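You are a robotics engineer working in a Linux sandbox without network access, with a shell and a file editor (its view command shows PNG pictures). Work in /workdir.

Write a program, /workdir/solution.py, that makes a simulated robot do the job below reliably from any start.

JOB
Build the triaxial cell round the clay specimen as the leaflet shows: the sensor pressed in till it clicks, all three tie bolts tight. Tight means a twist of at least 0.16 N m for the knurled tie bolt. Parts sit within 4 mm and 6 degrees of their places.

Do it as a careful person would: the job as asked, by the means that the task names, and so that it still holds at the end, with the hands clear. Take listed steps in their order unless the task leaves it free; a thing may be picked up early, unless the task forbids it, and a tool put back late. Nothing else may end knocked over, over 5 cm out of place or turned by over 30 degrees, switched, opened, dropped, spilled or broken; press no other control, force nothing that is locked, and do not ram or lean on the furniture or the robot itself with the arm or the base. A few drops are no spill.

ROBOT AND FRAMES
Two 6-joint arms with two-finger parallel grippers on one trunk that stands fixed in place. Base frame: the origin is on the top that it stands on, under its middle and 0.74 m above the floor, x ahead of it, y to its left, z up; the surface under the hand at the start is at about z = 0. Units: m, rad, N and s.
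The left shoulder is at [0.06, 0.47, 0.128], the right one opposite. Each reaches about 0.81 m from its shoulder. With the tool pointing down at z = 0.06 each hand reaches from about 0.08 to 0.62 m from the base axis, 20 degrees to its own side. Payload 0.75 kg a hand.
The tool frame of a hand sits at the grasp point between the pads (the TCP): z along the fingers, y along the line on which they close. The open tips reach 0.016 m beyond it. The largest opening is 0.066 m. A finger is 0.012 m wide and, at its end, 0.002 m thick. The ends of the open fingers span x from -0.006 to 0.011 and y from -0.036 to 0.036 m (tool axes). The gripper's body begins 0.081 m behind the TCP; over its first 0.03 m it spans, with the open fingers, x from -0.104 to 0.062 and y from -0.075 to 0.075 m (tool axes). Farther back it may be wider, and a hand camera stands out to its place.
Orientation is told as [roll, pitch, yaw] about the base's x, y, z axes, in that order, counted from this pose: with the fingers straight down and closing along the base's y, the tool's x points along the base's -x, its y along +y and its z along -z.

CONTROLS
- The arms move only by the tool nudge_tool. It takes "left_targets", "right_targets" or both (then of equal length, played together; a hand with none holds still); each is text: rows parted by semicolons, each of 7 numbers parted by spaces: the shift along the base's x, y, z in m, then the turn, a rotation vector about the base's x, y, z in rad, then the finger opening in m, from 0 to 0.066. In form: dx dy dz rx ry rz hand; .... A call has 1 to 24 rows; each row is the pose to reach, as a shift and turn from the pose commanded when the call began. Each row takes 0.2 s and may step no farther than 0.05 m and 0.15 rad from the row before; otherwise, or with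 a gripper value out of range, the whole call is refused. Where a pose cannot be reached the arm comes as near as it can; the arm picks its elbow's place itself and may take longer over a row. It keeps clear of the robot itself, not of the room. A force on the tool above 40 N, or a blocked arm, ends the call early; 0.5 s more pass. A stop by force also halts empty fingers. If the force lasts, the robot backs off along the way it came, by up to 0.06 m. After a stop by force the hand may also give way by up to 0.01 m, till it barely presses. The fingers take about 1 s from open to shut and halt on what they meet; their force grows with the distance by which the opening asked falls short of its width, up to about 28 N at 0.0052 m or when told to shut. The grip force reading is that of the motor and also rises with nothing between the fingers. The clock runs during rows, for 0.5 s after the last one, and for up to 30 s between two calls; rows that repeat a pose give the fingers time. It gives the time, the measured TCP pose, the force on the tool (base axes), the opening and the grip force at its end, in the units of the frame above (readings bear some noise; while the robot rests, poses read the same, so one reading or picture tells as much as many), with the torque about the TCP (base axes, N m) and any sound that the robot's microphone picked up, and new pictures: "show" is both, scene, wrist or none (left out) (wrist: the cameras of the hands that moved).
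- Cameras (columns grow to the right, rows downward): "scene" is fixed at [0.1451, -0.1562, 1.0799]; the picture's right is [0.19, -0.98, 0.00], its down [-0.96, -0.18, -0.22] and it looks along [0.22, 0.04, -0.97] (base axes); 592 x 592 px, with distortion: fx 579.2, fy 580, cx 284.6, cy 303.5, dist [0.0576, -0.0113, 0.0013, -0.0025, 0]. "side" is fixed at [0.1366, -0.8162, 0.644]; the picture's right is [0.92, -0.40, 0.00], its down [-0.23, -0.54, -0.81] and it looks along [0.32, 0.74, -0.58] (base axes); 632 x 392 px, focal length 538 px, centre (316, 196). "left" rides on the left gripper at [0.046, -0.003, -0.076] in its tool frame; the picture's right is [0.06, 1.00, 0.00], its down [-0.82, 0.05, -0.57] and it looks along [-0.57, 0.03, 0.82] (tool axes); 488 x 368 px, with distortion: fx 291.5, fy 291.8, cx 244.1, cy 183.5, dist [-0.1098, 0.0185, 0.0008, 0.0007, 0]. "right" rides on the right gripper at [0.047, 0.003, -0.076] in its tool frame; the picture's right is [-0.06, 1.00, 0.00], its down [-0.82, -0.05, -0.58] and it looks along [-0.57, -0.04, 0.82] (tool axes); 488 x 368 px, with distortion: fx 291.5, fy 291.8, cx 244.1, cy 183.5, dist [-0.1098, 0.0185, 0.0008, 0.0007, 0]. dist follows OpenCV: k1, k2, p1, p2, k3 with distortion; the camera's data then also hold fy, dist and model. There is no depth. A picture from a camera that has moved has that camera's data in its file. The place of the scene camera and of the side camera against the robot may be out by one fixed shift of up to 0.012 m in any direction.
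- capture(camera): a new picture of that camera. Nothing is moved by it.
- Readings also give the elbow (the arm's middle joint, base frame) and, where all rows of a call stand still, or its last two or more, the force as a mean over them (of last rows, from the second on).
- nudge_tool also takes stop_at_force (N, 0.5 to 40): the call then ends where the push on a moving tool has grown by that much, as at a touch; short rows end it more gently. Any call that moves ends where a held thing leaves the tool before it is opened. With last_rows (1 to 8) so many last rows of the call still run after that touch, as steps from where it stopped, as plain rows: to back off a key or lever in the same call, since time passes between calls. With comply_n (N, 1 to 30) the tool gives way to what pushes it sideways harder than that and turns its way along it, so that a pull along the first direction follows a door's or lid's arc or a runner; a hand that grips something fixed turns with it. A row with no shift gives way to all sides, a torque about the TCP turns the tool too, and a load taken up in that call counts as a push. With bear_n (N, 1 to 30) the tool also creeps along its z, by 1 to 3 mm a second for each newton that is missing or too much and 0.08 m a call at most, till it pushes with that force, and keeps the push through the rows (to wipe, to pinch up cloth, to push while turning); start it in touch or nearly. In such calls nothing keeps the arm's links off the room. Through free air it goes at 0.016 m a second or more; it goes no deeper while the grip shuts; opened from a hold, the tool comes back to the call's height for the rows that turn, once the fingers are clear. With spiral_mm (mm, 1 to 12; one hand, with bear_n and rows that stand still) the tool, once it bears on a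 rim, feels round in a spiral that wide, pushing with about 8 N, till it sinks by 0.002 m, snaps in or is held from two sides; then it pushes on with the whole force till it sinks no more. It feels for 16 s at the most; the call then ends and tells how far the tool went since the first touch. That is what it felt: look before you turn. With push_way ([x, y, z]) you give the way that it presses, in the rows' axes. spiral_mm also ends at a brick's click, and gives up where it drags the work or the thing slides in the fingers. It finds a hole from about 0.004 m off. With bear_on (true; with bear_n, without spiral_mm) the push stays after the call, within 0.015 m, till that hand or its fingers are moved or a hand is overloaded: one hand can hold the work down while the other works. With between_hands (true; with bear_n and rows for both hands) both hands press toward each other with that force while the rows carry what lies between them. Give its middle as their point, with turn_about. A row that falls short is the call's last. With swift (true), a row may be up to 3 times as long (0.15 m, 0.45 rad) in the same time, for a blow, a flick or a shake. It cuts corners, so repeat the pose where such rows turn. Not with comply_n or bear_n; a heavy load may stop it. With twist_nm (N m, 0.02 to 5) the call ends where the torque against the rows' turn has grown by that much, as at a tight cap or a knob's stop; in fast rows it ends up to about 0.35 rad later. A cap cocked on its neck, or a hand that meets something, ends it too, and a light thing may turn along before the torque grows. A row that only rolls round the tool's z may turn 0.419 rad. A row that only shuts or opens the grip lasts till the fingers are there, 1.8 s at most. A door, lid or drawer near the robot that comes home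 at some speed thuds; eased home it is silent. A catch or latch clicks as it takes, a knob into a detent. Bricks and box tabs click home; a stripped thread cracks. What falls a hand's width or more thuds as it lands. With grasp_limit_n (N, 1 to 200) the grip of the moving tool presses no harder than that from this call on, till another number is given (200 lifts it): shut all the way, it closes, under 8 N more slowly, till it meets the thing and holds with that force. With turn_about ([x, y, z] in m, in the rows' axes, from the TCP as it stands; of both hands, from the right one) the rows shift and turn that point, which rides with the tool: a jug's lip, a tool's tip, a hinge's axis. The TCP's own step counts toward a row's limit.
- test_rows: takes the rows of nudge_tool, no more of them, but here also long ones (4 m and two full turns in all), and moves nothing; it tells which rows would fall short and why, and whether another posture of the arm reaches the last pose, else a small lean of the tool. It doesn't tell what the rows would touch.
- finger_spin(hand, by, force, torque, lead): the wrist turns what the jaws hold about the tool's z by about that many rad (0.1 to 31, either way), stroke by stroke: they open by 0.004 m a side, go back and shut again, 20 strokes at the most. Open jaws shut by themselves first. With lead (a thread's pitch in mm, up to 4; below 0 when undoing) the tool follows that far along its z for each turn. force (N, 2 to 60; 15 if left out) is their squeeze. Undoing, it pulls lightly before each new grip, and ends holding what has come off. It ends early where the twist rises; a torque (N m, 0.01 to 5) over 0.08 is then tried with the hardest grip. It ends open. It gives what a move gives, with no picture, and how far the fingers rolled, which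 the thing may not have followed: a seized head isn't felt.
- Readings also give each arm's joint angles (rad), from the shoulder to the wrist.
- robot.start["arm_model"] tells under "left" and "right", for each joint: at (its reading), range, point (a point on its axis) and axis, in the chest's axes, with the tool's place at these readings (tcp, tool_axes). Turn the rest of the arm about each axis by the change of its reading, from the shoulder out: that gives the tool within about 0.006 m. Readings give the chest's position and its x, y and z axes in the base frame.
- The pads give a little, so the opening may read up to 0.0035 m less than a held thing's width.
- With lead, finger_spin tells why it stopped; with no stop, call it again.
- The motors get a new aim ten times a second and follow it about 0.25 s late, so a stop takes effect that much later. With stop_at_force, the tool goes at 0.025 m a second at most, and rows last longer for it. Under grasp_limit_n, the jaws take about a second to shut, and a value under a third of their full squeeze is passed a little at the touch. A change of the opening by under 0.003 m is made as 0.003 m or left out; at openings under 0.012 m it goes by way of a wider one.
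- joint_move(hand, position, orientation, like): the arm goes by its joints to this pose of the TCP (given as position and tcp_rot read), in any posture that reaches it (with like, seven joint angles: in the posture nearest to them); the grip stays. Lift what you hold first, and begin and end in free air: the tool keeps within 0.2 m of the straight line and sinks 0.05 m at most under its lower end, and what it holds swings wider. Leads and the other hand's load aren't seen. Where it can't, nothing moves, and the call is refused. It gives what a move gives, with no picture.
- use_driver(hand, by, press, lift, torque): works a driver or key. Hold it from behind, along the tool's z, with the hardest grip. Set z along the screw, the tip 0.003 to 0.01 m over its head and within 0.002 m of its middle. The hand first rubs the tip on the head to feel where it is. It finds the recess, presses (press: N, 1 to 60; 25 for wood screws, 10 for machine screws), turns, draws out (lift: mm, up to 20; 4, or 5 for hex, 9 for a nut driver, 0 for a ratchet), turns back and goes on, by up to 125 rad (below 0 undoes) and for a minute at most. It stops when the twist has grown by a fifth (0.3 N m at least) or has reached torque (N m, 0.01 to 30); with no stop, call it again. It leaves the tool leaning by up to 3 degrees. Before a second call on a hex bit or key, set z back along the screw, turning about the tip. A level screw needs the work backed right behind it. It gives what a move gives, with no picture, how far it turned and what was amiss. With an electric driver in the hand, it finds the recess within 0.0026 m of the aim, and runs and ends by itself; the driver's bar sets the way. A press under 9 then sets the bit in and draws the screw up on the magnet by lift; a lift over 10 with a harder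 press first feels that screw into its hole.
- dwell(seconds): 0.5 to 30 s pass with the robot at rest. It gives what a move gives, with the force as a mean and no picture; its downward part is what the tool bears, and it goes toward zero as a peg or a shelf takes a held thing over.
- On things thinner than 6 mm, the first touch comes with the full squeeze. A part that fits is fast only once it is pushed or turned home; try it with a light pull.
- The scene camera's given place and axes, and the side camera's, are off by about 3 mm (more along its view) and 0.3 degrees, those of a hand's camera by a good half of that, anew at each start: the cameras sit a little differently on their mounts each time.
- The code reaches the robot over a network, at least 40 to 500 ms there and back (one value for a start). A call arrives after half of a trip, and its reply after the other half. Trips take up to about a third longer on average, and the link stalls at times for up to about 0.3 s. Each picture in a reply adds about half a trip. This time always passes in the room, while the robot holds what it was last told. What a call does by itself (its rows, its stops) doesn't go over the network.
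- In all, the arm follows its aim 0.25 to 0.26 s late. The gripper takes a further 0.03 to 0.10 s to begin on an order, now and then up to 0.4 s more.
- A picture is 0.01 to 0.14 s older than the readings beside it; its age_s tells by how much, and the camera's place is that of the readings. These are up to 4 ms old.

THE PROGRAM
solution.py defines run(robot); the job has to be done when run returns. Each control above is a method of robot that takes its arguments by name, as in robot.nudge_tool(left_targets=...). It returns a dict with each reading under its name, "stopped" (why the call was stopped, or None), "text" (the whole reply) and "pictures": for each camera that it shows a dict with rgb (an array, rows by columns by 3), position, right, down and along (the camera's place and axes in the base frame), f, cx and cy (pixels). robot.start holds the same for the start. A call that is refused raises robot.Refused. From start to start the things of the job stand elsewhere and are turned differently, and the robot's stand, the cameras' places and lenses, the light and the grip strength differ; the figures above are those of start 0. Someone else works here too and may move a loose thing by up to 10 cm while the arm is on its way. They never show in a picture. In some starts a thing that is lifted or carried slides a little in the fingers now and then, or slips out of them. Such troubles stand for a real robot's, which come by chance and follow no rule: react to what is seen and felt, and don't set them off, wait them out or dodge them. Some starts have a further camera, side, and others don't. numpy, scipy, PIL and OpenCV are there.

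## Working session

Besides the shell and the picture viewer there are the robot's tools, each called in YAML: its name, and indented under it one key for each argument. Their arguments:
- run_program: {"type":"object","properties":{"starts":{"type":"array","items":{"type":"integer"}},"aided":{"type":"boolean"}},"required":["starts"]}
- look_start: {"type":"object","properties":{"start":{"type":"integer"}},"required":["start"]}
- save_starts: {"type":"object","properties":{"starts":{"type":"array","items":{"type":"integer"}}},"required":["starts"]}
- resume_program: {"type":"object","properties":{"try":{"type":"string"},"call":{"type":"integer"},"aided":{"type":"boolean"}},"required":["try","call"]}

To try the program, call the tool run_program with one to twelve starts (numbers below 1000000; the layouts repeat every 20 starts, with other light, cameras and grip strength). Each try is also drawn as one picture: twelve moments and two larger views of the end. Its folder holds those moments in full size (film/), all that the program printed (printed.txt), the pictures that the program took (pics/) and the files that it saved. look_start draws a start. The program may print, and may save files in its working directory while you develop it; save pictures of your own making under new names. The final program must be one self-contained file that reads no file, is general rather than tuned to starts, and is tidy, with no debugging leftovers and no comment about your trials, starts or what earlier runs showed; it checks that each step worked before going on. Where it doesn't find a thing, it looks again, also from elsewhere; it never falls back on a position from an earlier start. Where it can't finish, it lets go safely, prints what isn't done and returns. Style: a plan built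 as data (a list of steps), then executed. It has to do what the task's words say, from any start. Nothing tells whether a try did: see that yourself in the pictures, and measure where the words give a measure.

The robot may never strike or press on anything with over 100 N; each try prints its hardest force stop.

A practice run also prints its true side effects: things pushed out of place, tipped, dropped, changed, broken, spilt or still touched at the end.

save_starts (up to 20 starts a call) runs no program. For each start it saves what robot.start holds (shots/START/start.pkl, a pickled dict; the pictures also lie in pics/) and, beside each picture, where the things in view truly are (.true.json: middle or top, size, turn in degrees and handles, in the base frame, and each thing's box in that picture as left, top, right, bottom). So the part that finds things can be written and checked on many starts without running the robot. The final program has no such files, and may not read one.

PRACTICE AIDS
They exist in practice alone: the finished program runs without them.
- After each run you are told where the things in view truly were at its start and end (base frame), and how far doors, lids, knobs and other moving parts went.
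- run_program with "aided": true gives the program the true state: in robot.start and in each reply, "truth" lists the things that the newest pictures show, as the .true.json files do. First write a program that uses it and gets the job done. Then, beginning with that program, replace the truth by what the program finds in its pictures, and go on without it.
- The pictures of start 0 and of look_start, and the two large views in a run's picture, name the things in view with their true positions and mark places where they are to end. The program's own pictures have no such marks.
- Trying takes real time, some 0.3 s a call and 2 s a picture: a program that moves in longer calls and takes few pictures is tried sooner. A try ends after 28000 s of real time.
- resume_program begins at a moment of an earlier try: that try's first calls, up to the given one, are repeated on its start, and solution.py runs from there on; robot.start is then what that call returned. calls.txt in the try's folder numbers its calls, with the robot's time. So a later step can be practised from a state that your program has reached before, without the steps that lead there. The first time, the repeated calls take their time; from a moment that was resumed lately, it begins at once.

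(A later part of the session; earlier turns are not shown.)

```bash
cd /workdir && cat src/a_*.py src/b_*.py
```

```text
"""Builds the triaxial cell round the clay specimen, in the order of the leaflet.

One Kalman filter holds the pose of every part and the errors of the arms and cameras. It is fed
by fitting the outlines of the parts to the edges in the pictures. Each part is looked at before
it is taken, in the hand, over its seat and after it is let go; the free hand lends its camera.
"""
import itertools
from collections import namedtuple
from functools import cache, cached_property

import cv2
import numpy as np
from numpy.linalg import inv, norm
from scipy.spatial.distance import cdist
from scipy.spatial.transform import Rotation

MM = 0.001
X, Y, Z = np.eye(3)


class Trouble(Exception):
    """A step did not go as planned."""


# ---------------------------------------------------------------- frames

def skew(v):
    return np.array([[0, -v[2], v[1]], [v[2], 0, -v[0]], [-v[1], v[0], 0]])


def turn(axis, angle):
    """The rotation about an axis, for one angle or many."""
    angle = np.asarray(angle)[..., None, None]
    return np.eye(3) + np.sin(angle) * skew(axis) + (1 - np.cos(angle)) * (skew(axis) @ skew(axis))


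def rigid(rotation=np.eye(3), position=np.zeros(3)):
    frame = np.zeros(np.broadcast_shapes(np.shape(rotation)[:-2], np.shape(position)[:-1]) + (4, 4))
    frame[..., :3, :3], frame[..., :3, 3], frame[..., 3, 3] = rotation, position, 1
    return frame


def shift(offset):
    return rigid(position=offset)


def carry(frame, points):
    return points @ frame[..., :3, :3].swapaxes(-1, -2) + frame[..., None, :3, 3]


def exp6(step):
    return rigid(Rotation.from_rotvec(step[3:]).as_matrix(), step[:3])


def log6(frame):
    return np.r_[frame[:3, 3], Rotation.from_matrix(frame[:3, :3]).as_rotvec()]


def adjoint(frame):
    """Takes a small motion in the frame's own axes to one about the outer origin."""
    rotation = frame[:3, :3]
    return np.block([[rotation, skew(frame[:3, 3]) @ rotation], [np.zeros((3, 3)), rotation]])


def spread(millimetres, milliradians):
    """The six standard deviations of a pose."""
    return np.r_[np.broadcast_to(millimetres, 3), np.broadcast_to(milliradians, 3)] / 1000


def wrap(angle, period=2 * np.pi):
    return (angle + period / 2) % period - period / 2


def bearing(vector):
    return np.arctan2(vector[..., 1], vector[..., 0])


def level(angle):
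    """The level unit vector with this bearing."""
    return np.stack([np.cos(angle), np.sin(angle), np.zeros_like(angle)], -1)


def lean(frame):
    return np.arccos(np.clip(frame[2, 2], -1, 1))


# ---------------------------------------------------------------- the arms' build

HANDS = ('left', 'right')
OTHER = {'left': 'right', 'right': 'left'}
SHOULDER = {'left': np.array([0.06, 0.47, 0.128]), 'right': np.array([0.06, -0.47, 0.128])}
JOINT_SIGNS = {'left': np.array([-1, 1, 1, -1, 1, -1]), 'right': np.ones(6)}
UPPER_ARM, FOREARM, HAND_LENGTH = np.array([0.05955, 0, 0.3]), 0.3, 0.1997
STRETCHED = np.arctan2(UPPER_ARM[0], UPPER_ARM[2])
JOINT_LOW = np.array([-3.02, -1.78, STRETCHED + 0.2, -3.02, 0.15, -3.02])
JOINT_HIGH = np.array([3.02, 1.19, 3.07, 3.02, 2.17, 3.02])
FINGERS_DOWN = np.diag([-1.0, 1.0, -1.0])
WIDE_OPEN = 0.066


def forward(angles):
    """The tool frame from the shoulder, and the motion that each joint gives it."""
    rotation, point, motions = np.eye(3), np.zeros(3), []
    links = (0 * Z, UPPER_ARM, FOREARM * Z, 0 * Z, 0 * Z, HAND_LENGTH * Z)
    for axis, angle, link in zip((Z, Y, Y, Z, Y, Z), angles, links):
        rotation = rotation @ turn(axis, angle)
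        motions.append(np.r_[skew(point) @ rotation @ axis, rotation @ axis])
        point = point + rotation @ link
    return rigid(rotation, point), np.transpose(motions)


def inverse(tools):
    """The joint angles for tool frames given from the shoulder; too far ones come out stretched."""
    wrist = tools[..., :3, 3] - HAND_LENGTH * tools[..., :3, 2]
    upper = norm(UPPER_ARM)
    bend = np.arccos(np.clip(((wrist ** 2).sum(-1) - upper ** 2 - FOREARM ** 2) / (2 * upper * FOREARM), -1, 1))
    waist, elbow = bearing(wrist), bend + STRETCHED
    shoulder = (np.arctan2(norm(wrist[..., :2], axis=-1), wrist[..., 2]) - STRETCHED
                - np.arctan2(FOREARM * np.sin(bend), upper + FOREARM * np.cos(bend)))
    rest = (turn(Z, waist) @ turn(Y, shoulder + elbow)).swapaxes(-1, -2) @ tools[..., :3, :3]
    return np.stack([waist, shoulder, elbow, bearing(rest[..., 2]), np.arccos(np.clip(rest[..., 2, 2], -1, 1)),
                     np.arctan2(rest[..., 2, 1], -rest[..., 2, 0])], -1)


def attitude(heading, tilt, roll=0.0):
    """The tool's axes when its camera faces the heading and its fingers are tilted that way."""
    return turn(Z, heading) @ turn(Y, -np.asarray(tilt)) @ turn(X, roll) @ FINGERS_DOWN


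def to_polar(hand, tool):
    """Bearing, radius and height about the shoulder, then heading from that bearing, tilt and roll."""
    offset = tool[..., :3, 3] - SHOULDER[hand]
    heading, pitch, roll = Rotation.from_matrix(tool[..., :3, :3] @ FINGERS_DOWN).as_euler('ZYX').T
    return np.stack([bearing(offset), norm(offset[..., :2], axis=-1), tool[..., 2, 3],
                     wrap(heading - bearing(offset)), -pitch, roll], -1)


def from_polar(hand, polar):
    angle, radius, height, heading, tilt, roll = np.moveaxis(np.asarray(polar, float), -1, 0)
    position = SHOULDER[hand] * (X + Y) + radius[..., None] * level(angle) + height[..., None] * Z
    return rigid(attitude(angle + heading, tilt, roll), position)


def read_tool(reply, hand):
    rotation = Rotation.from_euler('xyz', reply[f'{hand}_tcp_rot']).as_matrix() @ FINGERS_DOWN
    return rigid(rotation, reply[f'{hand}_position'])


def read_camera(picture):
    axes = np.transpose([picture['right'], picture['down'], picture['along']])
    return rigid(Rotation.from_matrix(axes).as_matrix(), picture['position'])


def read_angles(reply, hand, tools):
    """Joint angles finer than the joint readings, from those and from readings of the tool frame."""
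    angles = np.array(reply[f'{hand}_joint angles'])[[0, 1, 3, 4, 5, 6]] * JOINT_SIGNS[hand]
    tool, motions = forward(angles)
    noise = spread(0.25, 0.8)
    rows = [np.eye(6) / 0.0007] + [adjoint(inv(tool)) @ motions / noise[:, None]] * len(tools)
    misses = [np.zeros(6)] + [log6(inv(shift(SHOULDER[hand]) @ tool) @ read) / noise for read in tools]
    return angles + np.linalg.lstsq(np.vstack(rows), np.concatenate(misses), rcond=None)[0]


# ---------------------------------------------------------------- the shapes of the parts (given in mm)

Drum = namedtuple('Drum', 'x y low high radius edges')      # edges: top rim, bottom rim, sides
Spot = namedtuple('Spot', 'point colour')
Grip = namedtuple('Grip', 'height floor width squeeze')       # the fingertips have to stay above the floor
Shape = namedtuple('Shape', 'drums spots lines blocks grip symmetry', defaults=((), (), None, None))


def drum(low, high, radius, edges='', at=(0, 0)):
    return Drum(at[0] * MM, at[1] * MM, low * MM, high * MM, radius * MM, edges)


def spots(colour, *points):
    return [Spot(np.array(point) * MM, colour) for point in points]


def ring(radius, height, count, phase=0.0):
    return radius * level(phase + np.arange(count) * 2 * np.pi / count) + height * Z


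def lines(*corners):
    return [np.array(pair) * MM for pair in zip(corners, corners[1:])]


def block(low, high, frame=np.eye(4)):
    return frame @ shift(np.add(low, high) * MM / 2), np.subtract(high, low) * MM / 2


HARDEST = 200
BOLT_CIRCLE, INSERT_TOP, PORT = 46, 34, np.array([0, -110, 36])
BOLT_TURNS = turn(Z, np.arange(3) * 2 * np.pi / 3)
INSERTS, SLOTS = BOLT_TURNS @ [0, BOLT_CIRCLE, INSERT_TOP], BOLT_TURNS @ [0, BOLT_CIRCLE, 12]
PEDESTAL_TOP, GASKET_TOP, RACK_TOP = 42, 24, 8
BOLT_SOCKETS, EMPTY_SOCKETS = [(-80, 0), (0, 0), (80, 0)], [(-42, -84), (42, -84)]
LEAFLET_FACE = rigid(turn(X, np.radians(-30)), 3 * MM * Z)

BASE = Shape(
    drums=[drum(0, 22.6, 75, 't'), drum(22.6, 24, 73.5), drum(24, 24, 30.4, 't'), drum(24, 28.8, 25.5, 't'),
           drum(29, PEDESTAL_TOP, 17.2, 't'), drum(24, 36, 10.9, 't', PORT), drum(36, 36, 6.7, 't', PORT)]
    + [part for at in INSERTS for part in (drum(24, 34, 9, 't', at), drum(34, 34, 5.2, 't', at))],
    lines=lines((-16, -80, 22.8), (-16, -128.5, 22.8), (16, -128.5, 22.8), (16, -80, 22.8)),
    blocks=[block((-16, -129, 0), (16, -70, 24)), block((-106, -16, 0), (106, 16, 30))],
    spots=spots('steel', (0, 0, 42)) + spots('iron', *ring(63, 24, 6), (0, -86, 24))
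    + spots('brass', PORT + 8.5 * X, PORT - 8.5 * X, *(INSERTS + 6.5 * X), *(INSERTS - 6.5 * X))
    + spots('-iron', *ring(92, 20, 4, np.pi / 4)),
    symmetry=1)
SENSOR = Shape(
    drums=[drum(-10, 22, 11.5, 'tbs'), drum(-17, -10, 12, 'bs'), drum(-29, -17, 4.8, 'bs'), drum(22, 29.3, 5.9, 'ts')],
    spots=spots('yellow', (0, 0, 6), (0, 0, -3), (0, 0, 15)) + spots('steel', (0, 0, -20), (0, 0, -26))
    + spots('black', (0, 0, 27)),
    grip=Grip(6 * MM, -18 * MM, 23 * MM, HARDEST))
STONE = Shape(
    drums=[drum(0, 8, 17.5, 'tb')],
    spots=spots('stone', (0, 0, 8), *ring(12, 8, 5)) + spots('-stone', *ring(27, 4, 8)),
    grip=Grip(4 * MM, 0, 35 * MM, HARDEST))
CLAY = Shape(
    drums=[drum(0, 70, 17.5, 'tbs')],
    spots=spots('clay', (0, 0, 35), (0, 0, 8), *ring(12, 66, 4), *ring(12, 12, 4, np.pi / 4)),
    grip=Grip(52 * MM, 0, 35 * MM, 4))
CAP = Shape(
    drums=[drum(0, 16, 17.5, 'tb'), drum(16, 16, 6.3, 't')],
    spots=spots('steel', (0, 0, 16)) + spots('black', *ring(12, 16, 6)) + spots('-black', *ring(32, 8, 6)),
    grip=Grip(10 * MM, 0, 35 * MM, HARDEST))
TUBE = Shape(
    drums=[drum(0, 132, 30, 'tbs')],
    spots=spots('glass', (0, 0, 66), *ring(24, 125, 6), *ring(24, 10, 6), *ring(24, 66, 6)),
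    grip=Grip(112 * MM, 0, 60 * MM, HARDEST))
HEAD = Shape(
    drums=[drum(6, 18, 57, 'tb'), drum(0, 6, 25.5), drum(18, 36, 14, 't'), drum(36, 36, 6.7, 't')],
    lines=[line @ rotation.T for rotation in BOLT_TURNS
           for line in lines((-3.5, 56, 18), (-3.5, 42.6, 18), (3.5, 42.6, 18), (3.5, 56, 18))],
    spots=spots('-red', (0, 0, 36)) + spots('red', *ring(48, 18, 6)) + spots('brass', *ring(10, 36, 3))
    + spots('-red', *ring(47, 18, 3, np.pi / 2), *ring(53, 18, 3, np.pi / 2)),
    grip=Grip(27 * MM, 19 * MM, 28 * MM, HARDEST), symmetry=3)
BOLT = Shape(
    drums=[drum(160, 174, 14, 'ts'), drum(150, 160, 7), drum(0, 150, 3, 'bs')],
    spots=spots('brass', (0, 0, 170), *ring(8, 170, 4)) + spots('shaft', (0, 0, 120), (0, 0, 60)),
    grip=Grip(167 * MM, 155 * MM, 28 * MM, HARDEST))
RAM = Shape(
    drums=[drum(60, 75, 10, 'ts'), drum(0, 60, 5, 'bs')],
    spots=spots('steel', (0, 0, 75), *ring(5, 75, 3)) + spots('shaft', (0, 0, 42), (0, 0, 30), (0, 0, 18), (0, 0, 5))
    + spots('-shaft', *ring(13, 25, 6)),
    grip=Grip(68 * MM, 55 * MM, 20 * MM, HARDEST))
RACK = Shape(
    drums=[drum(RACK_TOP, 48, 9, 't', at) for at in BOLT_SOCKETS] + [drum(RACK_TOP, 34, 10, '', at) for at in EMPTY_SOCKETS],
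    lines=lines((-110, -112, 8), (-110, 28, 8), (110, 28, 8), (110, -112, 8), (-110, -112, 8)),
    blocks=[block((-110, -112, 0), (110, 28, RACK_TOP))],
    spots=spots('brass', (0, 0, 182), (-80, 0, 182), (80, 0, 182), (-87, 0, 182), (87, 0, 182), (0, 8, 182), (0, -8, 182))
    + spots('iron', *itertools.product((-100, 0, 100), (-102, -50), [8])),
    symmetry=1)
LEAFLET = Shape(
    drums=[],
    lines=[carry(LEAFLET_FACE, line) for line in lines((-210, 0, 0), (210, 0, 0), (210, 0, 297), (-210, 0, 297), (-210, 0, 0))],
    blocks=[block((-210, 0, 0), (210, 5, 300), LEAFLET_FACE), block((-210, 0, 0), (210, 193, 10))],
    spots=[Spot(carry(LEAFLET_FACE, np.array([x, 0, z]) * MM)[0], colour) for colour, x, z in (
        [('paper', x, z) for x in (0, -200, 200, -100, 100) for z in (8, 150, 290)]
        + [('-paper', x, z) for x in (-225, 225) for z in (30, 150, 270)] + [('-paper', x, -15) for x in (-150, 0, 150)])],
    symmetry=1)

LONG_PARTS = ('sensor', 'clay', 'tube', 'bolt', 'ram')
SHAPES = {'base': BASE, 'rack': RACK, 'leaflet': LEAFLET, 'head': HEAD, 'clay': CLAY, 'sensor': SENSOR,
          'stone 1': STONE, 'stone 2': STONE, 'cap': CAP, 'tube': TUBE, 'ram': RAM,
          'bolt 1': BOLT, 'bolt 2': BOLT, 'bolt 3': BOLT}


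def axis_ends(shape):
    return np.outer([min(part.low for part in shape.drums), max(part.high for part in shape.drums)], Z)


def skin(shape):
    """Points all over the drums of a shape."""
    points = []
    for x, y, low, high, radius, _ in shape.drums:
        for height in np.linspace(low, high, int((high - low) / 0.015) + 2):
            points.append(ring(radius, height, int(radius / 0.003) + 2) + [x, y, 0])
    return np.vstack(points)


# ---------------------------------------------------------------- the shape of the robot

FINGER_SECTIONS = np.array([(16, -6, 6.5, 0, 2), (-10, -14, 11, 3.5, 13), (-32, -22, 16, 6, 23),
                            (-48, -28, 27, 8, 27), (-72, -22, 22, 11, 30)])
HAND_BALLS = [[(x, y, -93, 18) for x in (-14, 14) for y in (-60, -30, 0, 30, 60)],
              [(50, 0, -81, 14), (32, 0, -92, 10)],
              [(-83, -12, -106, 25), (-83, 12, -106, 25), (-48, 0, -118, 18)],
              [(0, -15, -122, 30), (0, 15, -122, 30), (0, 0, -160, 36), (0, 0, -200, 42)]]
FIXTURES = Shape(drums=[drum(0, 50, 48), drum(50, 140, 32), drum(140, 600, 45, at=(-60, 0))]
                 + [part for at in SHOULDER.values()
                    for part in (drum(0, 20, 105, at=at / MM), drum(0, 180, 66, at=at / MM))], spots=[])


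def finger(side, opening, heights):
    """Points round one finger at these places along the tool's axis."""
    x_low, x_high, y_in, y_out = (np.interp(heights, *FINGER_SECTIONS[::-1, [0, k]].T) for k in (1, 2, 3, 4))
    corners = ((x_low, y_in), (x_high, y_in), (x_low, y_out), (x_high, y_out), ((x_low + x_high) / 2, y_out))
    return np.vstack([np.c_[x, side * (y + opening / MM / 2), heights] for x, y in corners]) * MM


def robot_links(hand, tools, opening, heights=(16, 8, -2, -12, -23, -35, -48, -66)):
    """For tool frames, the links of an arm as groups of balls: their centres and radii. The fingers come first."""
    links = []
    for side in (-1, 1):
        points = finger(side, opening, np.array(heights))
        links.append((carry(tools, points), np.zeros(len(points))))
    links += [(carry(tools, np.array(balls)[:, :3] * MM), np.array(balls)[:, 3] * MM) for balls in HAND_BALLS]
    angles = inverse(shift(-SHOULDER[hand]) @ tools)
    elbow = SHOULDER[hand] + turn(Z, angles[..., 0]) @ turn(Y, angles[..., 1]) @ UPPER_ARM
    wrist = tools[..., :3, 3] - HAND_LENGTH * tools[..., :3, 2]
    for end, shares, radii in ((wrist, np.linspace(0, 0.86, 7), [52, 45, 32, 30, 30, 34, 40]),
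                               (SHOULDER[hand], np.linspace(0.15, 0.45, 3), [42, 32, 32])):
        links.append((elbow[..., None, :] + shares[:, None] * (end - elbow)[..., None, :], np.array(radii) * MM))
    return links


class Solids:
    """Drums and blocks in the room, to measure distances to and to cast rays at."""

    def __init__(self, placed):
        frames, halves, self.round = [], [], []
        for shape, pose in placed:
            drums = [(shift([x, y, (low + high) / 2]), (radius, radius, (high - low) / 2))
                     for x, y, low, high, radius, _ in shape.drums if high > low]
            for frame, half in drums + list(shape.blocks):
                frames.append(pose @ frame)
                halves.append(half)
            self.round += [True] * len(drums) + [False] * len(shape.blocks)
        self.inward = inv(np.reshape(frames, (-1, 4, 4)))
        self.halves, self.round = np.reshape(halves, (-1, 3)), np.array(self.round, bool)

    def distance(self, points, far=0.12):
        """From each point to the nearest solid, up to the far limit."""
        flat = points.reshape(-1, 3)
        nearest = np.full(len(flat), far)
        for inward, half, is_round in zip(self.inward, self.halves, self.round):
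            local = flat @ inward[:3, :3].T + inward[:3, 3]
            near = np.flatnonzero((np.abs(local[:, 0]) < half[0] + far) & (np.abs(local[:, 1]) < half[1] + far))
            out = np.abs(local[near]) - half
            if is_round:
                out = np.c_[np.hypot(local[near, 0], local[near, 1]) - half[0], out[:, 2]]
            nearest[near] = np.minimum(nearest[near], norm(np.maximum(out, 0), axis=1) + np.minimum(out.max(1), 0))
        return nearest.reshape(points.shape[:-1])

    def hide(self, points, eye, grown):
        """Which points have a drum, grown by that much, between them and the eye."""
        inward, halves = self.inward[self.round], self.halves[self.round] + grown
        start = carry(inward, points)
        ray = carry(inward, eye[None]) - start + 1e-9
        ends = (np.array([-1, 1])[:, None, None] * halves[:, 2:] - start[..., 2]) / ray[..., 2]
        first, last = np.maximum(ends.min(0), 0), np.minimum(ends.max(0), 1)
        closest = np.clip(-(start * ray)[..., :2].sum(-1) / (ray[..., :2] ** 2).sum(-1), first, last)
        return ((first < last) & (norm((start + closest[..., None] * ray)[..., :2], axis=-1) < halves[:, :1])).any(0)
```

```bash
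cd /workdir && cat src/c_*.py src/d_*.py
```

```text
# ---------------------------------------------------------------- pictures

# Mean and spread of log(red / green), log(blue / green) and log(green), all against the table's.
COLOURS = {
    'red': ((0.65, -0.03, -0.52), (0.16, 0.10, 0.35)),
    'clay': ((0.38, -0.31, -0.50), (0.09, 0.12, 0.40)),
    'brass': ((0.16, -0.48, -0.18), (0.08, 0.18, 0.40)),
    'yellow': ((0.10, -0.85, 0.15), (0.09, 0.30, 0.26)),
    'stone': ((0.01, -0.02, 0.30), (0.04, 0.06, 0.11)),
    'black': ((-0.01, 0.06, -0.92), (0.06, 0.09, 0.28)),
    'iron': ((-0.03, 0.08, -0.42), (0.045, 0.06, 0.24)),
    'steel': ((-0.02, 0.06, -0.06), (0.035, 0.035, 0.30)),
    'shaft': ((-0.01, 0.0, -0.50), (0.045, 0.06, 0.20)),
    'glass': ((-0.09, 0.06, -0.05), (0.05, 0.04, 0.20)),
    'paper': ((0.01, 0.0, 0.18), (0.04, 0.05, 0.14)),
}
TO_CONTRAST = np.array([[1 / 3, 1 / 3, 1 / 3], [1.22, -1.22, 0], [0.71, 0.71, -1.41]], np.float32)
DIRECTIONS = 8
Outline = namedtuple('Outline', 'points tangents outward')


def outline(shape, eye, focal):
    """Points on the edges of a shape as seen from the eye, about three pixels apart."""
    def count(length, at, least, most):
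        return int(np.clip(length * focal / norm(eye - at) / 3, least, most))

    pieces = []
    for x, y, low, high, radius, edges in shape.drums:
        axis = np.array([x, y, 0])
        facing, distance = bearing(eye - axis), norm((eye - axis)[:2])
        for letter, height in (('t', high), ('b', low)):
            if letter in edges:
                out = ring(1, 0, count(2 * np.pi * radius, axis + height * Z, 10, 90), facing + 0.05)
                pieces.append((axis + height * Z + radius * out, np.cross(Z, out), out))
        if 's' in edges and distance > 1.3 * radius:
            number = count((high - low) * distance / norm(eye - axis - high * Z), axis + high * Z, 2, 30)
            heights = low + (high - low) * (np.arange(number) + 0.7) / (number + 0.4)
            for side in (-1, 1):
                out = np.tile(level(facing + side * np.arccos(radius / distance)), (number, 1))
                pieces.append((axis + heights[:, None] * Z + radius * out, np.tile(Z, (number, 1)), out))
    for start, end in shape.lines:
        number = count(norm(end - start), start, 2, 25)
        points = start + (np.arange(number)[:, None] + 1) / (number + 1) * (end - start)
        pieces.append((points, np.tile((end - start) / norm(end - start), (number, 1)), 0 * points))
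    return Outline(*map(np.vstack, zip(*pieces)))


class View:
    """One picture: its lens, its edges and colours, and where the robot is in the way."""

    def __init__(self, camera, picture):
        self.camera, self.rgb = camera, np.asarray(picture['rgb'], np.float32)
        self.focal = np.array([picture['f'], picture.get('fy', picture['f'])])
        self.centre = np.array([picture['cx'], picture['cy']])
        self.distortion = picture.get('dist', np.zeros(5))
        self.contrast = cv2.GaussianBlur(self.rgb, (0, 0), 0.6) @ TO_CONTRAST.T
        self.size = np.array(self.rgb.shape[1::-1])
        self.open_depth = np.pad(np.full(self.size[::-1] - 6, 9, np.float32), 3)
        self.table, self.angles, self.seen = np.zeros(3), None, {}

    def project(self, points):
        """The pixels of points given in the camera's frame."""
        depth = np.maximum(points[..., 2], 1e-3)
        x, y = np.clip(points[..., 0] / depth, -2, 2), np.clip(points[..., 1] / depth, -2, 2)
        k1, k2, p1, p2, k3 = self.distortion
        square = x * x + y * y
        scale = 1 + square * (k1 + square * (k2 + square * k3))
        return np.stack([x * scale + 2 * p1 * x * y + p2 * (square + 2 * x * x),
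                         y * scale + 2 * p2 * x * y + p1 * (square + 2 * y * y)], -1) * self.focal + self.centre

    def at(self, image, pixels):
        column, row = np.moveaxis(np.clip(pixels + 0.5, 0, self.size - 1).astype(int), -1, 0)
        return image[row, column]

    def block_out(self, centres, radii, margin):
        """Marks what a group of balls, given in the camera's frame, hides."""
        points = (centres[:, None] + radii[:, None, None] * ring(1, 0, 8)).reshape(-1, 3)
        points = points[np.abs(points[:, :2]).max(1) < 2 * (points[:, 2] - 0.004)]
        if len(points) > 2:
            mask = np.zeros(self.open_depth.shape, np.uint8)
            hull = cv2.convexHull(self.project(points).round().astype(np.int32))
            cv2.polylines(cv2.fillConvexPoly(mask, hull, 1), [hull], True, 1, 2 * margin + 1)
            np.minimum(self.open_depth, points[:, 2].min() - radii.max(), out=self.open_depth, where=mask > 0)

    def shows(self, points):
        return (points[..., 2] > 0.03) & (points[..., 2] < self.at(self.open_depth, self.project(points)))

    def resolves(self, points):
        """From afar a hand's camera looks too flatly over the table to be trusted."""
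        return norm(points, axis=-1) < (0.58 if self.camera in HANDS else np.inf)

    @cached_property
    def colours(self):
        red, green, blue = np.moveaxis(np.log(cv2.GaussianBlur(self.rgb, (0, 0), 0.9) + 4), -1, 0)
        return np.stack([red - green, blue - green, green], -1)

    def likeness(self, colour, pixels):
        """From 0 to 1, how much these pixels have a colour, or with a minus sign before its name, have it not."""
        mean, sigma = COLOURS[colour.lstrip('-')]
        like = np.exp(-(((self.at(self.colours, pixels) - self.table - mean) / sigma) ** 2).sum(-1) / 4)
        return 1 - like if colour[0] == '-' else like

    @cached_property
    def edge_maps(self):
        """How strongly each pixel lies on an edge that faces each of some directions."""
        across, down = cv2.Sobel(self.contrast, -1, 1, 0) / 8, cv2.Sobel(self.contrast, -1, 0, 1) / 8
        xx, xy, yy = (across * across).sum(-1), (across * down).sum(-1), (down * down).sum(-1)
        strengths = np.array([np.sqrt(np.abs(c * c * xx + 2 * c * s * xy + s * s * yy))
                              for c, s, _ in ring(1, 0, 2 * DIRECTIONS)[:DIRECTIONS].astype(np.float32)])
        strengths = np.clip(strengths - 0.75 * np.roll(strengths, DIRECTIONS // 2, 0) - 0.5, 0, 7) / 7
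        return np.array([cv2.GaussianBlur(strength, (0, 0), 1.0) for strength in strengths])

    def best_shift(self, pixels, normals, reach):
        """The shift in the picture that lays an outline best on edges, and its score."""
        if len(pixels) > 150:
            keep = np.linspace(0, len(pixels) - 1, 150).astype(int)
            pixels, normals = pixels[keep], normals[keep]
        steps = np.arange(-reach, reach + 1, 1 + reach // 25)
        facing = np.round(bearing(normals) * DIRECTIONS / np.pi).astype(int) % DIRECTIONS
        columns, rows = (np.clip(pixels[:, k, None] + steps + 0.5, 0, self.size[k] - 1).astype(int) for k in (0, 1))
        scores = self.edge_maps[facing[:, None, None], rows[:, :, None], columns[:, None, :]].mean(0)
        scores *= 1 - 0.1 * (steps[:, None] ** 2 + steps ** 2) / reach ** 2
        row, column = np.unravel_index(scores.argmax(), scores.shape)
        return scores.max(), steps[[column, row]]

    def nearest_edges(self, pixels, normals, reach):
        """Along each normal, the offset of the likeliest edge and its strength."""
        steps = np.arange(-reach - 1, reach + 1.1, 0.5)
        profile = 0
        for aside in (-1, 0, 1):
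            grid = (pixels + aside * normals[:, ::-1] * [1, -1])[:, None] + steps[:, None] * normals[:, None]
            profile = profile + cv2.remap(self.contrast, grid.astype(np.float32), None, cv2.INTER_LINEAR,
                                          borderMode=cv2.BORDER_REPLICATE) / 3
        slope = norm(profile[:, 2:] - profile[:, :-2], axis=-1)
        before, here, after, steps = slope[:, :-2], slope[:, 1:-1], slope[:, 2:], steps[2:-2]
        merit = np.where((here > before) & (here >= after), np.sqrt(here) * np.exp(-(steps / reach) ** 2), 0)
        best = np.arange(len(pixels)), merit.argmax(1)
        bend = np.minimum(before[best] - 2 * here[best] + after[best], -1e-6)
        offset = np.clip(0.25 * (before[best] - after[best]) / bend, -0.5, 0.5)
        return steps[best[1]] + offset, np.where(merit[best] > 0, here[best], 0)


# ---------------------------------------------------------------- fitting a shape to a picture

Fit = namedtuple('Fit', 'frame weight pull support colour count')
NUDGES = np.array([exp6(step) for step in np.eye(6) * 1e-5])
FAINTEST_EDGE, EDGE_BIAS = 2.5, 0.2


class Fitter:
    """Lays a shape on a picture. Frames are the shape's in the camera's; the screens may hide parts of it."""

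    def __init__(self, view, shape, screens):
        self.view, self.shape, self.screens = view, shape, screens
        self.itself = Solids([(shape, np.eye(4))])

    def unscreened(self, frame, points):
        points = carry(frame, points)
        return self.view.shows(points) & ~self.screens.hide(points, np.zeros(3), 1.5 * MM)

    def visible(self, frame):
        eye = inv(frame)[:3, 3]
        edges = outline(self.shape, eye, self.view.focal[0])
        keep = self.unscreened(frame, edges.points) & ~self.itself.hide(edges.points, eye, -0.2 * MM)
        return Outline(*(array[keep] for array in edges))

    def drawn(self, frame, edges):
        """Pixels and normals of an outline, and how its pixels move with each of the six numbers of the pose."""
        pixels = self.view.project(carry(frame, edges.points))
        along = self.view.project(carry(frame, edges.points + 1e-4 * edges.tangents)) - pixels
        normals = along[:, ::-1] * [1, -1] / (norm(along, axis=1, keepdims=True) + 1e-12)
        motion = (self.view.project(carry(frame @ NUDGES, edges.points)) - pixels) / 1e-5
        return pixels, normals, np.moveaxis(motion, 0, -1)

    def rough(self, frame, edges, cov):
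        """Searches the poses that the covariance allows: shifts in the picture, and the two chief changes of form."""
        pixels, normals, motion = self.drawn(frame, edges)
        root = np.linalg.cholesky(cov)
        reach = int(np.clip(3 * norm(motion.mean(0) @ root, 2), 3, 70))
        form = np.einsum('ni,nij->nj', normals, motion - motion.mean(0)) @ root
        grids = []
        for mode in np.linalg.svd(form, full_matrices=False)[2][:2]:
            steps = min(int(np.percentile(np.abs(form @ mode), 92) + 0.3), 4)
            grids.append([2.3 * k / (steps + 0.3) * root @ mode for k in range(-steps, steps + 1)])
        best = -1, pixels
        for first, second in itertools.product(*grids):
            tried = self.view.project(carry(frame @ exp6(first + second), edges.points))
            tried += pixels.mean(0) - tried.mean(0)
            score, offset = self.view.best_shift(tried, normals, reach)
            score *= 1 - 0.015 * norm(np.linalg.solve(root, first + second)) ** 2
            if score > best[0]:
                best = score, tried + offset
        return best[1]

    def fit(self, guess, cov):
        """The pose that the edges and the guess give, with what the edges alone tell of it; None if out of sight."""
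        frame, edges = guess, self.visible(guess)
        if len(edges.points) < 14:
            return None
        prior, targets = inv(cov), self.rough(guess, edges, cov)
        for reach in (0, 0, 4, 3, 2, 2):
            if reach in (4, 3):
                edges = self.visible(frame)
                if len(edges.points) < 14:
                    return None
            pixels, normals, motion = self.drawn(frame, edges)
            swell = (self.view.project(carry(frame, edges.points + 1e-5 * edges.outward)) - pixels) / 1e-5
            slopes = np.einsum('ni,nij->nj', normals, np.dstack([motion, swell]))
            if reach:
                offsets, strengths = self.view.nearest_edges(pixels, normals, reach)
                trust = np.clip((strengths - FAINTEST_EDGE) / 6, 0, 1)
            else:
                offsets, trust = ((targets - pixels) * normals).sum(1), np.full(len(pixels), 0.25)
            step = np.zeros(7)
            for _ in range(4):
                weights = trust / (1 + ((offsets - slopes @ step) / (0.3 * reach or 50)) ** 2)
                weights *= 4 * min(1, 30 / (weights.sum() + 1e-9))
                told = slopes.T @ (slopes * weights[:, None]) + np.diag([0] * 6 + [(0.25 * MM) ** -2])
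                pull = slopes.T @ (weights * offsets)
                step = np.linalg.solve(told + np.pad(prior, (0, 1)), pull - np.r_[prior @ log6(inv(guess) @ frame), 0])
            frame = frame @ exp6(step[:6])
        weight = told[:6, :6] - np.outer(told[6, :6], told[6, :6]) / told[6, 6]
        pixel = norm(frame[:3, 3]) / self.view.focal[0]
        floor = np.repeat([pixel, pixel / edges.points.std(0).max()], 3) * EDGE_BIAS
        soften = inv(np.eye(6) + weight * floor ** 2)
        on_edge = (np.abs(offsets - slopes @ step) < max(0.9, 0.35 * MM / pixel)) & (strengths > FAINTEST_EDGE + 1)
        return Fit(frame, soften @ weight, soften @ (pull - told @ step)[:6], on_edge.mean(), self.colour(frame), len(pixels))

    def colour(self, frame):
        """How well the spots of the shape that are in sight have their colours."""
        own = [spot for spot in self.shape.spots if spot.colour[0] != '-']
        seen = self.unscreened(frame, np.reshape([spot.point for spot in own], (-1, 3)))
        likes = [self.view.likeness(spot.colour, self.view.project(carry(frame, spot.point)[0]))
                 for spot in itertools.compress(own, seen)]
        return np.mean(likes) if likes else 0.5


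# ---------------------------------------------------------------- the filter

SLACK = spread(0.6, 2.0)


class World:
    """What is known of the parts and of the robot's errors: named blocks of six numbers, filtered."""

    def __init__(self, start):
        self.value, self.block, self.cov = {}, {}, np.zeros((0, 0))
        self.shape, self.holder = {}, {}
        self.angles, self.opening, self.lens_as_read = {}, {}, {}
        for hand in HANDS:
            tool = read_tool(start, hand)
            self.lens_as_read[hand] = inv(tool) @ read_camera(start['pictures'][hand])
            self.angles[hand] = read_angles(start, hand, [tool])
            self.opening[hand] = start[f'{hand}_opening']
            self.put((hand, 'mount'), shift(SHOULDER[hand]), spread(6, 6))
            self.put((hand, 'joints'), np.zeros(6), np.array([12, 10, 10, 40, 30, 45]) / 1000)
            self.put((hand, 'slack'), np.eye(4), SLACK)
            self.put((hand, 'lens'), self.lens_as_read[hand], spread(1.5, 4))
        self.put('scene', read_camera(start['pictures']['scene']), spread(7, 5))

    def put(self, name, value, sigma):
        """Starts a block afresh."""
        if name not in self.block:
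            self.block[name] = slice(len(self.cov), len(self.cov) + 6)
            self.cov = np.pad(self.cov, (0, 6))
        self.value[name] = value
        self.cov[self.block[name]] = self.cov[:, self.block[name]] = 0
        self.loosen(name, sigma)

    def loosen(self, name, sigma):
        self.cov[self.block[name], self.block[name]] += np.diag(sigma ** 2)

    def add(self, name, shape, pose, sigma):
        self.shape[name], self.holder[name] = shape, None
        self.put(name, pose, sigma)

    def forget(self, name):
        self.shape.pop(name, None)
        self.holder.pop(name, None)

    def note_angles(self, hand, angles):
        """Takes in a reading; the farther the arm has gone, the more of its slack is new."""
        kept = np.exp(-norm(angles - self.angles[hand]) / 0.4) * 0.93
        name = hand, 'slack'
        self.value[name] = exp6(kept * log6(self.value[name]))
        self.cov[self.block[name]] *= kept
        self.cov[:, self.block[name]] *= kept
        self.loosen(name, SLACK * np.sqrt(1 - kept ** 2))
        self.angles[hand] = angles

    def chain(self, name, parent=None):
        """The frame of a block on top of its parent, and its motion for each number of the state."""
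        frame, slope = parent or (np.eye(4), np.zeros((6, len(self.cov))))
        frame, slope = frame @ self.value[name], slope.copy()
        slope[:, self.block[name]] += adjoint(frame)
        return frame, slope

    def chain_tool(self, hand):
        mount, slope = self.chain((hand, 'mount'))
        tool, motions = forward(self.angles[hand] + self.value[hand, 'joints'])
        slope[:, self.block[hand, 'joints']] = adjoint(mount) @ motions
        return self.chain((hand, 'slack'), (mount @ tool, slope))

    def chain_camera(self, camera):
        return self.chain((camera, 'lens'), self.chain_tool(camera)) if camera in HANDS else self.chain(camera)

    def chain_part(self, name):
        return self.chain(name, self.holder[name] and self.chain_tool(self.holder[name]))

    def tool(self, hand):
        return self.chain_tool(hand)[0]

    def camera(self, camera):
        return self.chain_camera(camera)[0]

    def pose(self, name):
        return self.chain_part(name)[0]

    def held(self, hand):
        return next((name for name, holder in self.holder.items() if holder == hand), None)

    def angles_for(self, hand, tools):
        """The joint readings at which the tool truly has these frames."""
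        nominal = inv(self.value[hand, 'mount']) @ tools @ inv(self.value[hand, 'slack'])
        return inverse(nominal) - self.value[hand, 'joints']

    def tools_at(self, hand, readings):
        nominal = np.array([forward(angles + self.value[hand, 'joints'])[0] for angles in readings])
        return self.value[hand, 'mount'] @ nominal @ self.value[hand, 'slack']

    def seen_from(self, camera, name):
        """A part's frame in a camera's, and its motion in its own axes for each number of the state."""
        (eye, eye_slope), (pose, slope) = self.chain_camera(camera), self.chain_part(name)
        return inv(eye) @ pose, adjoint(inv(pose)) @ (slope - eye_slope)

    def hand_over(self, name, hand):
        """From now on the part rides with this hand, or with none."""
        pose, slope = self.chain_part(name)
        parent, parent_slope = self.chain_tool(hand) if hand else (np.eye(4), 0)
        change = np.eye(len(self.cov))
        change[self.block[name]] = adjoint(inv(pose)) @ (slope - parent_slope)
        self.cov = change @ self.cov @ change.T
        self.value[name], self.holder[name] = inv(parent) @ pose, hand

    def grasp(self, name, hand):
        """The fingers have shut on a part: its axis now lies midway between them."""
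        self.hand_over(name, hand)
        self.loosen(name, spread([1, 1, 0.4], [12, 12, 8]))
        points = self.shape[name].grip.height * Z + [[0, 0, 0], [0, 0, 0.03]]

        def miss_and_slope():
            across = self.value[name][1, :3]
            slope = np.zeros((2, len(self.cov)))
            slope[:, self.block[name]] = np.c_[[across] * 2, np.cross(points, across)]
            return -carry(self.value[name], points)[:, 1], slope
        self.update(miss_and_slope, np.diag(np.array([0.25, 0.6]) ** -2) / MM ** 2)

    def update(self, miss_and_slope, weight, pull=0):
        """An iterated Kalman update. The function gives what the state misses a measurement by, and its slope."""
        before, step = dict(self.value), np.zeros(len(self.cov))
        for _ in range(2):
            miss, slope = miss_and_slope()
            gain = self.cov @ slope.T @ inv(weight @ slope @ self.cov @ slope.T + np.eye(len(miss)))
            step = gain @ (weight @ (miss + slope @ step) + pull)
            for name, value in before.items():
                part = step[self.block[name]]
                self.value[name] = value + part if value.ndim == 1 else value @ exp6(part)
        self.cov -= gain @ weight @ slope @ self.cov
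        self.cov = (self.cov + self.cov.T) / 2
```

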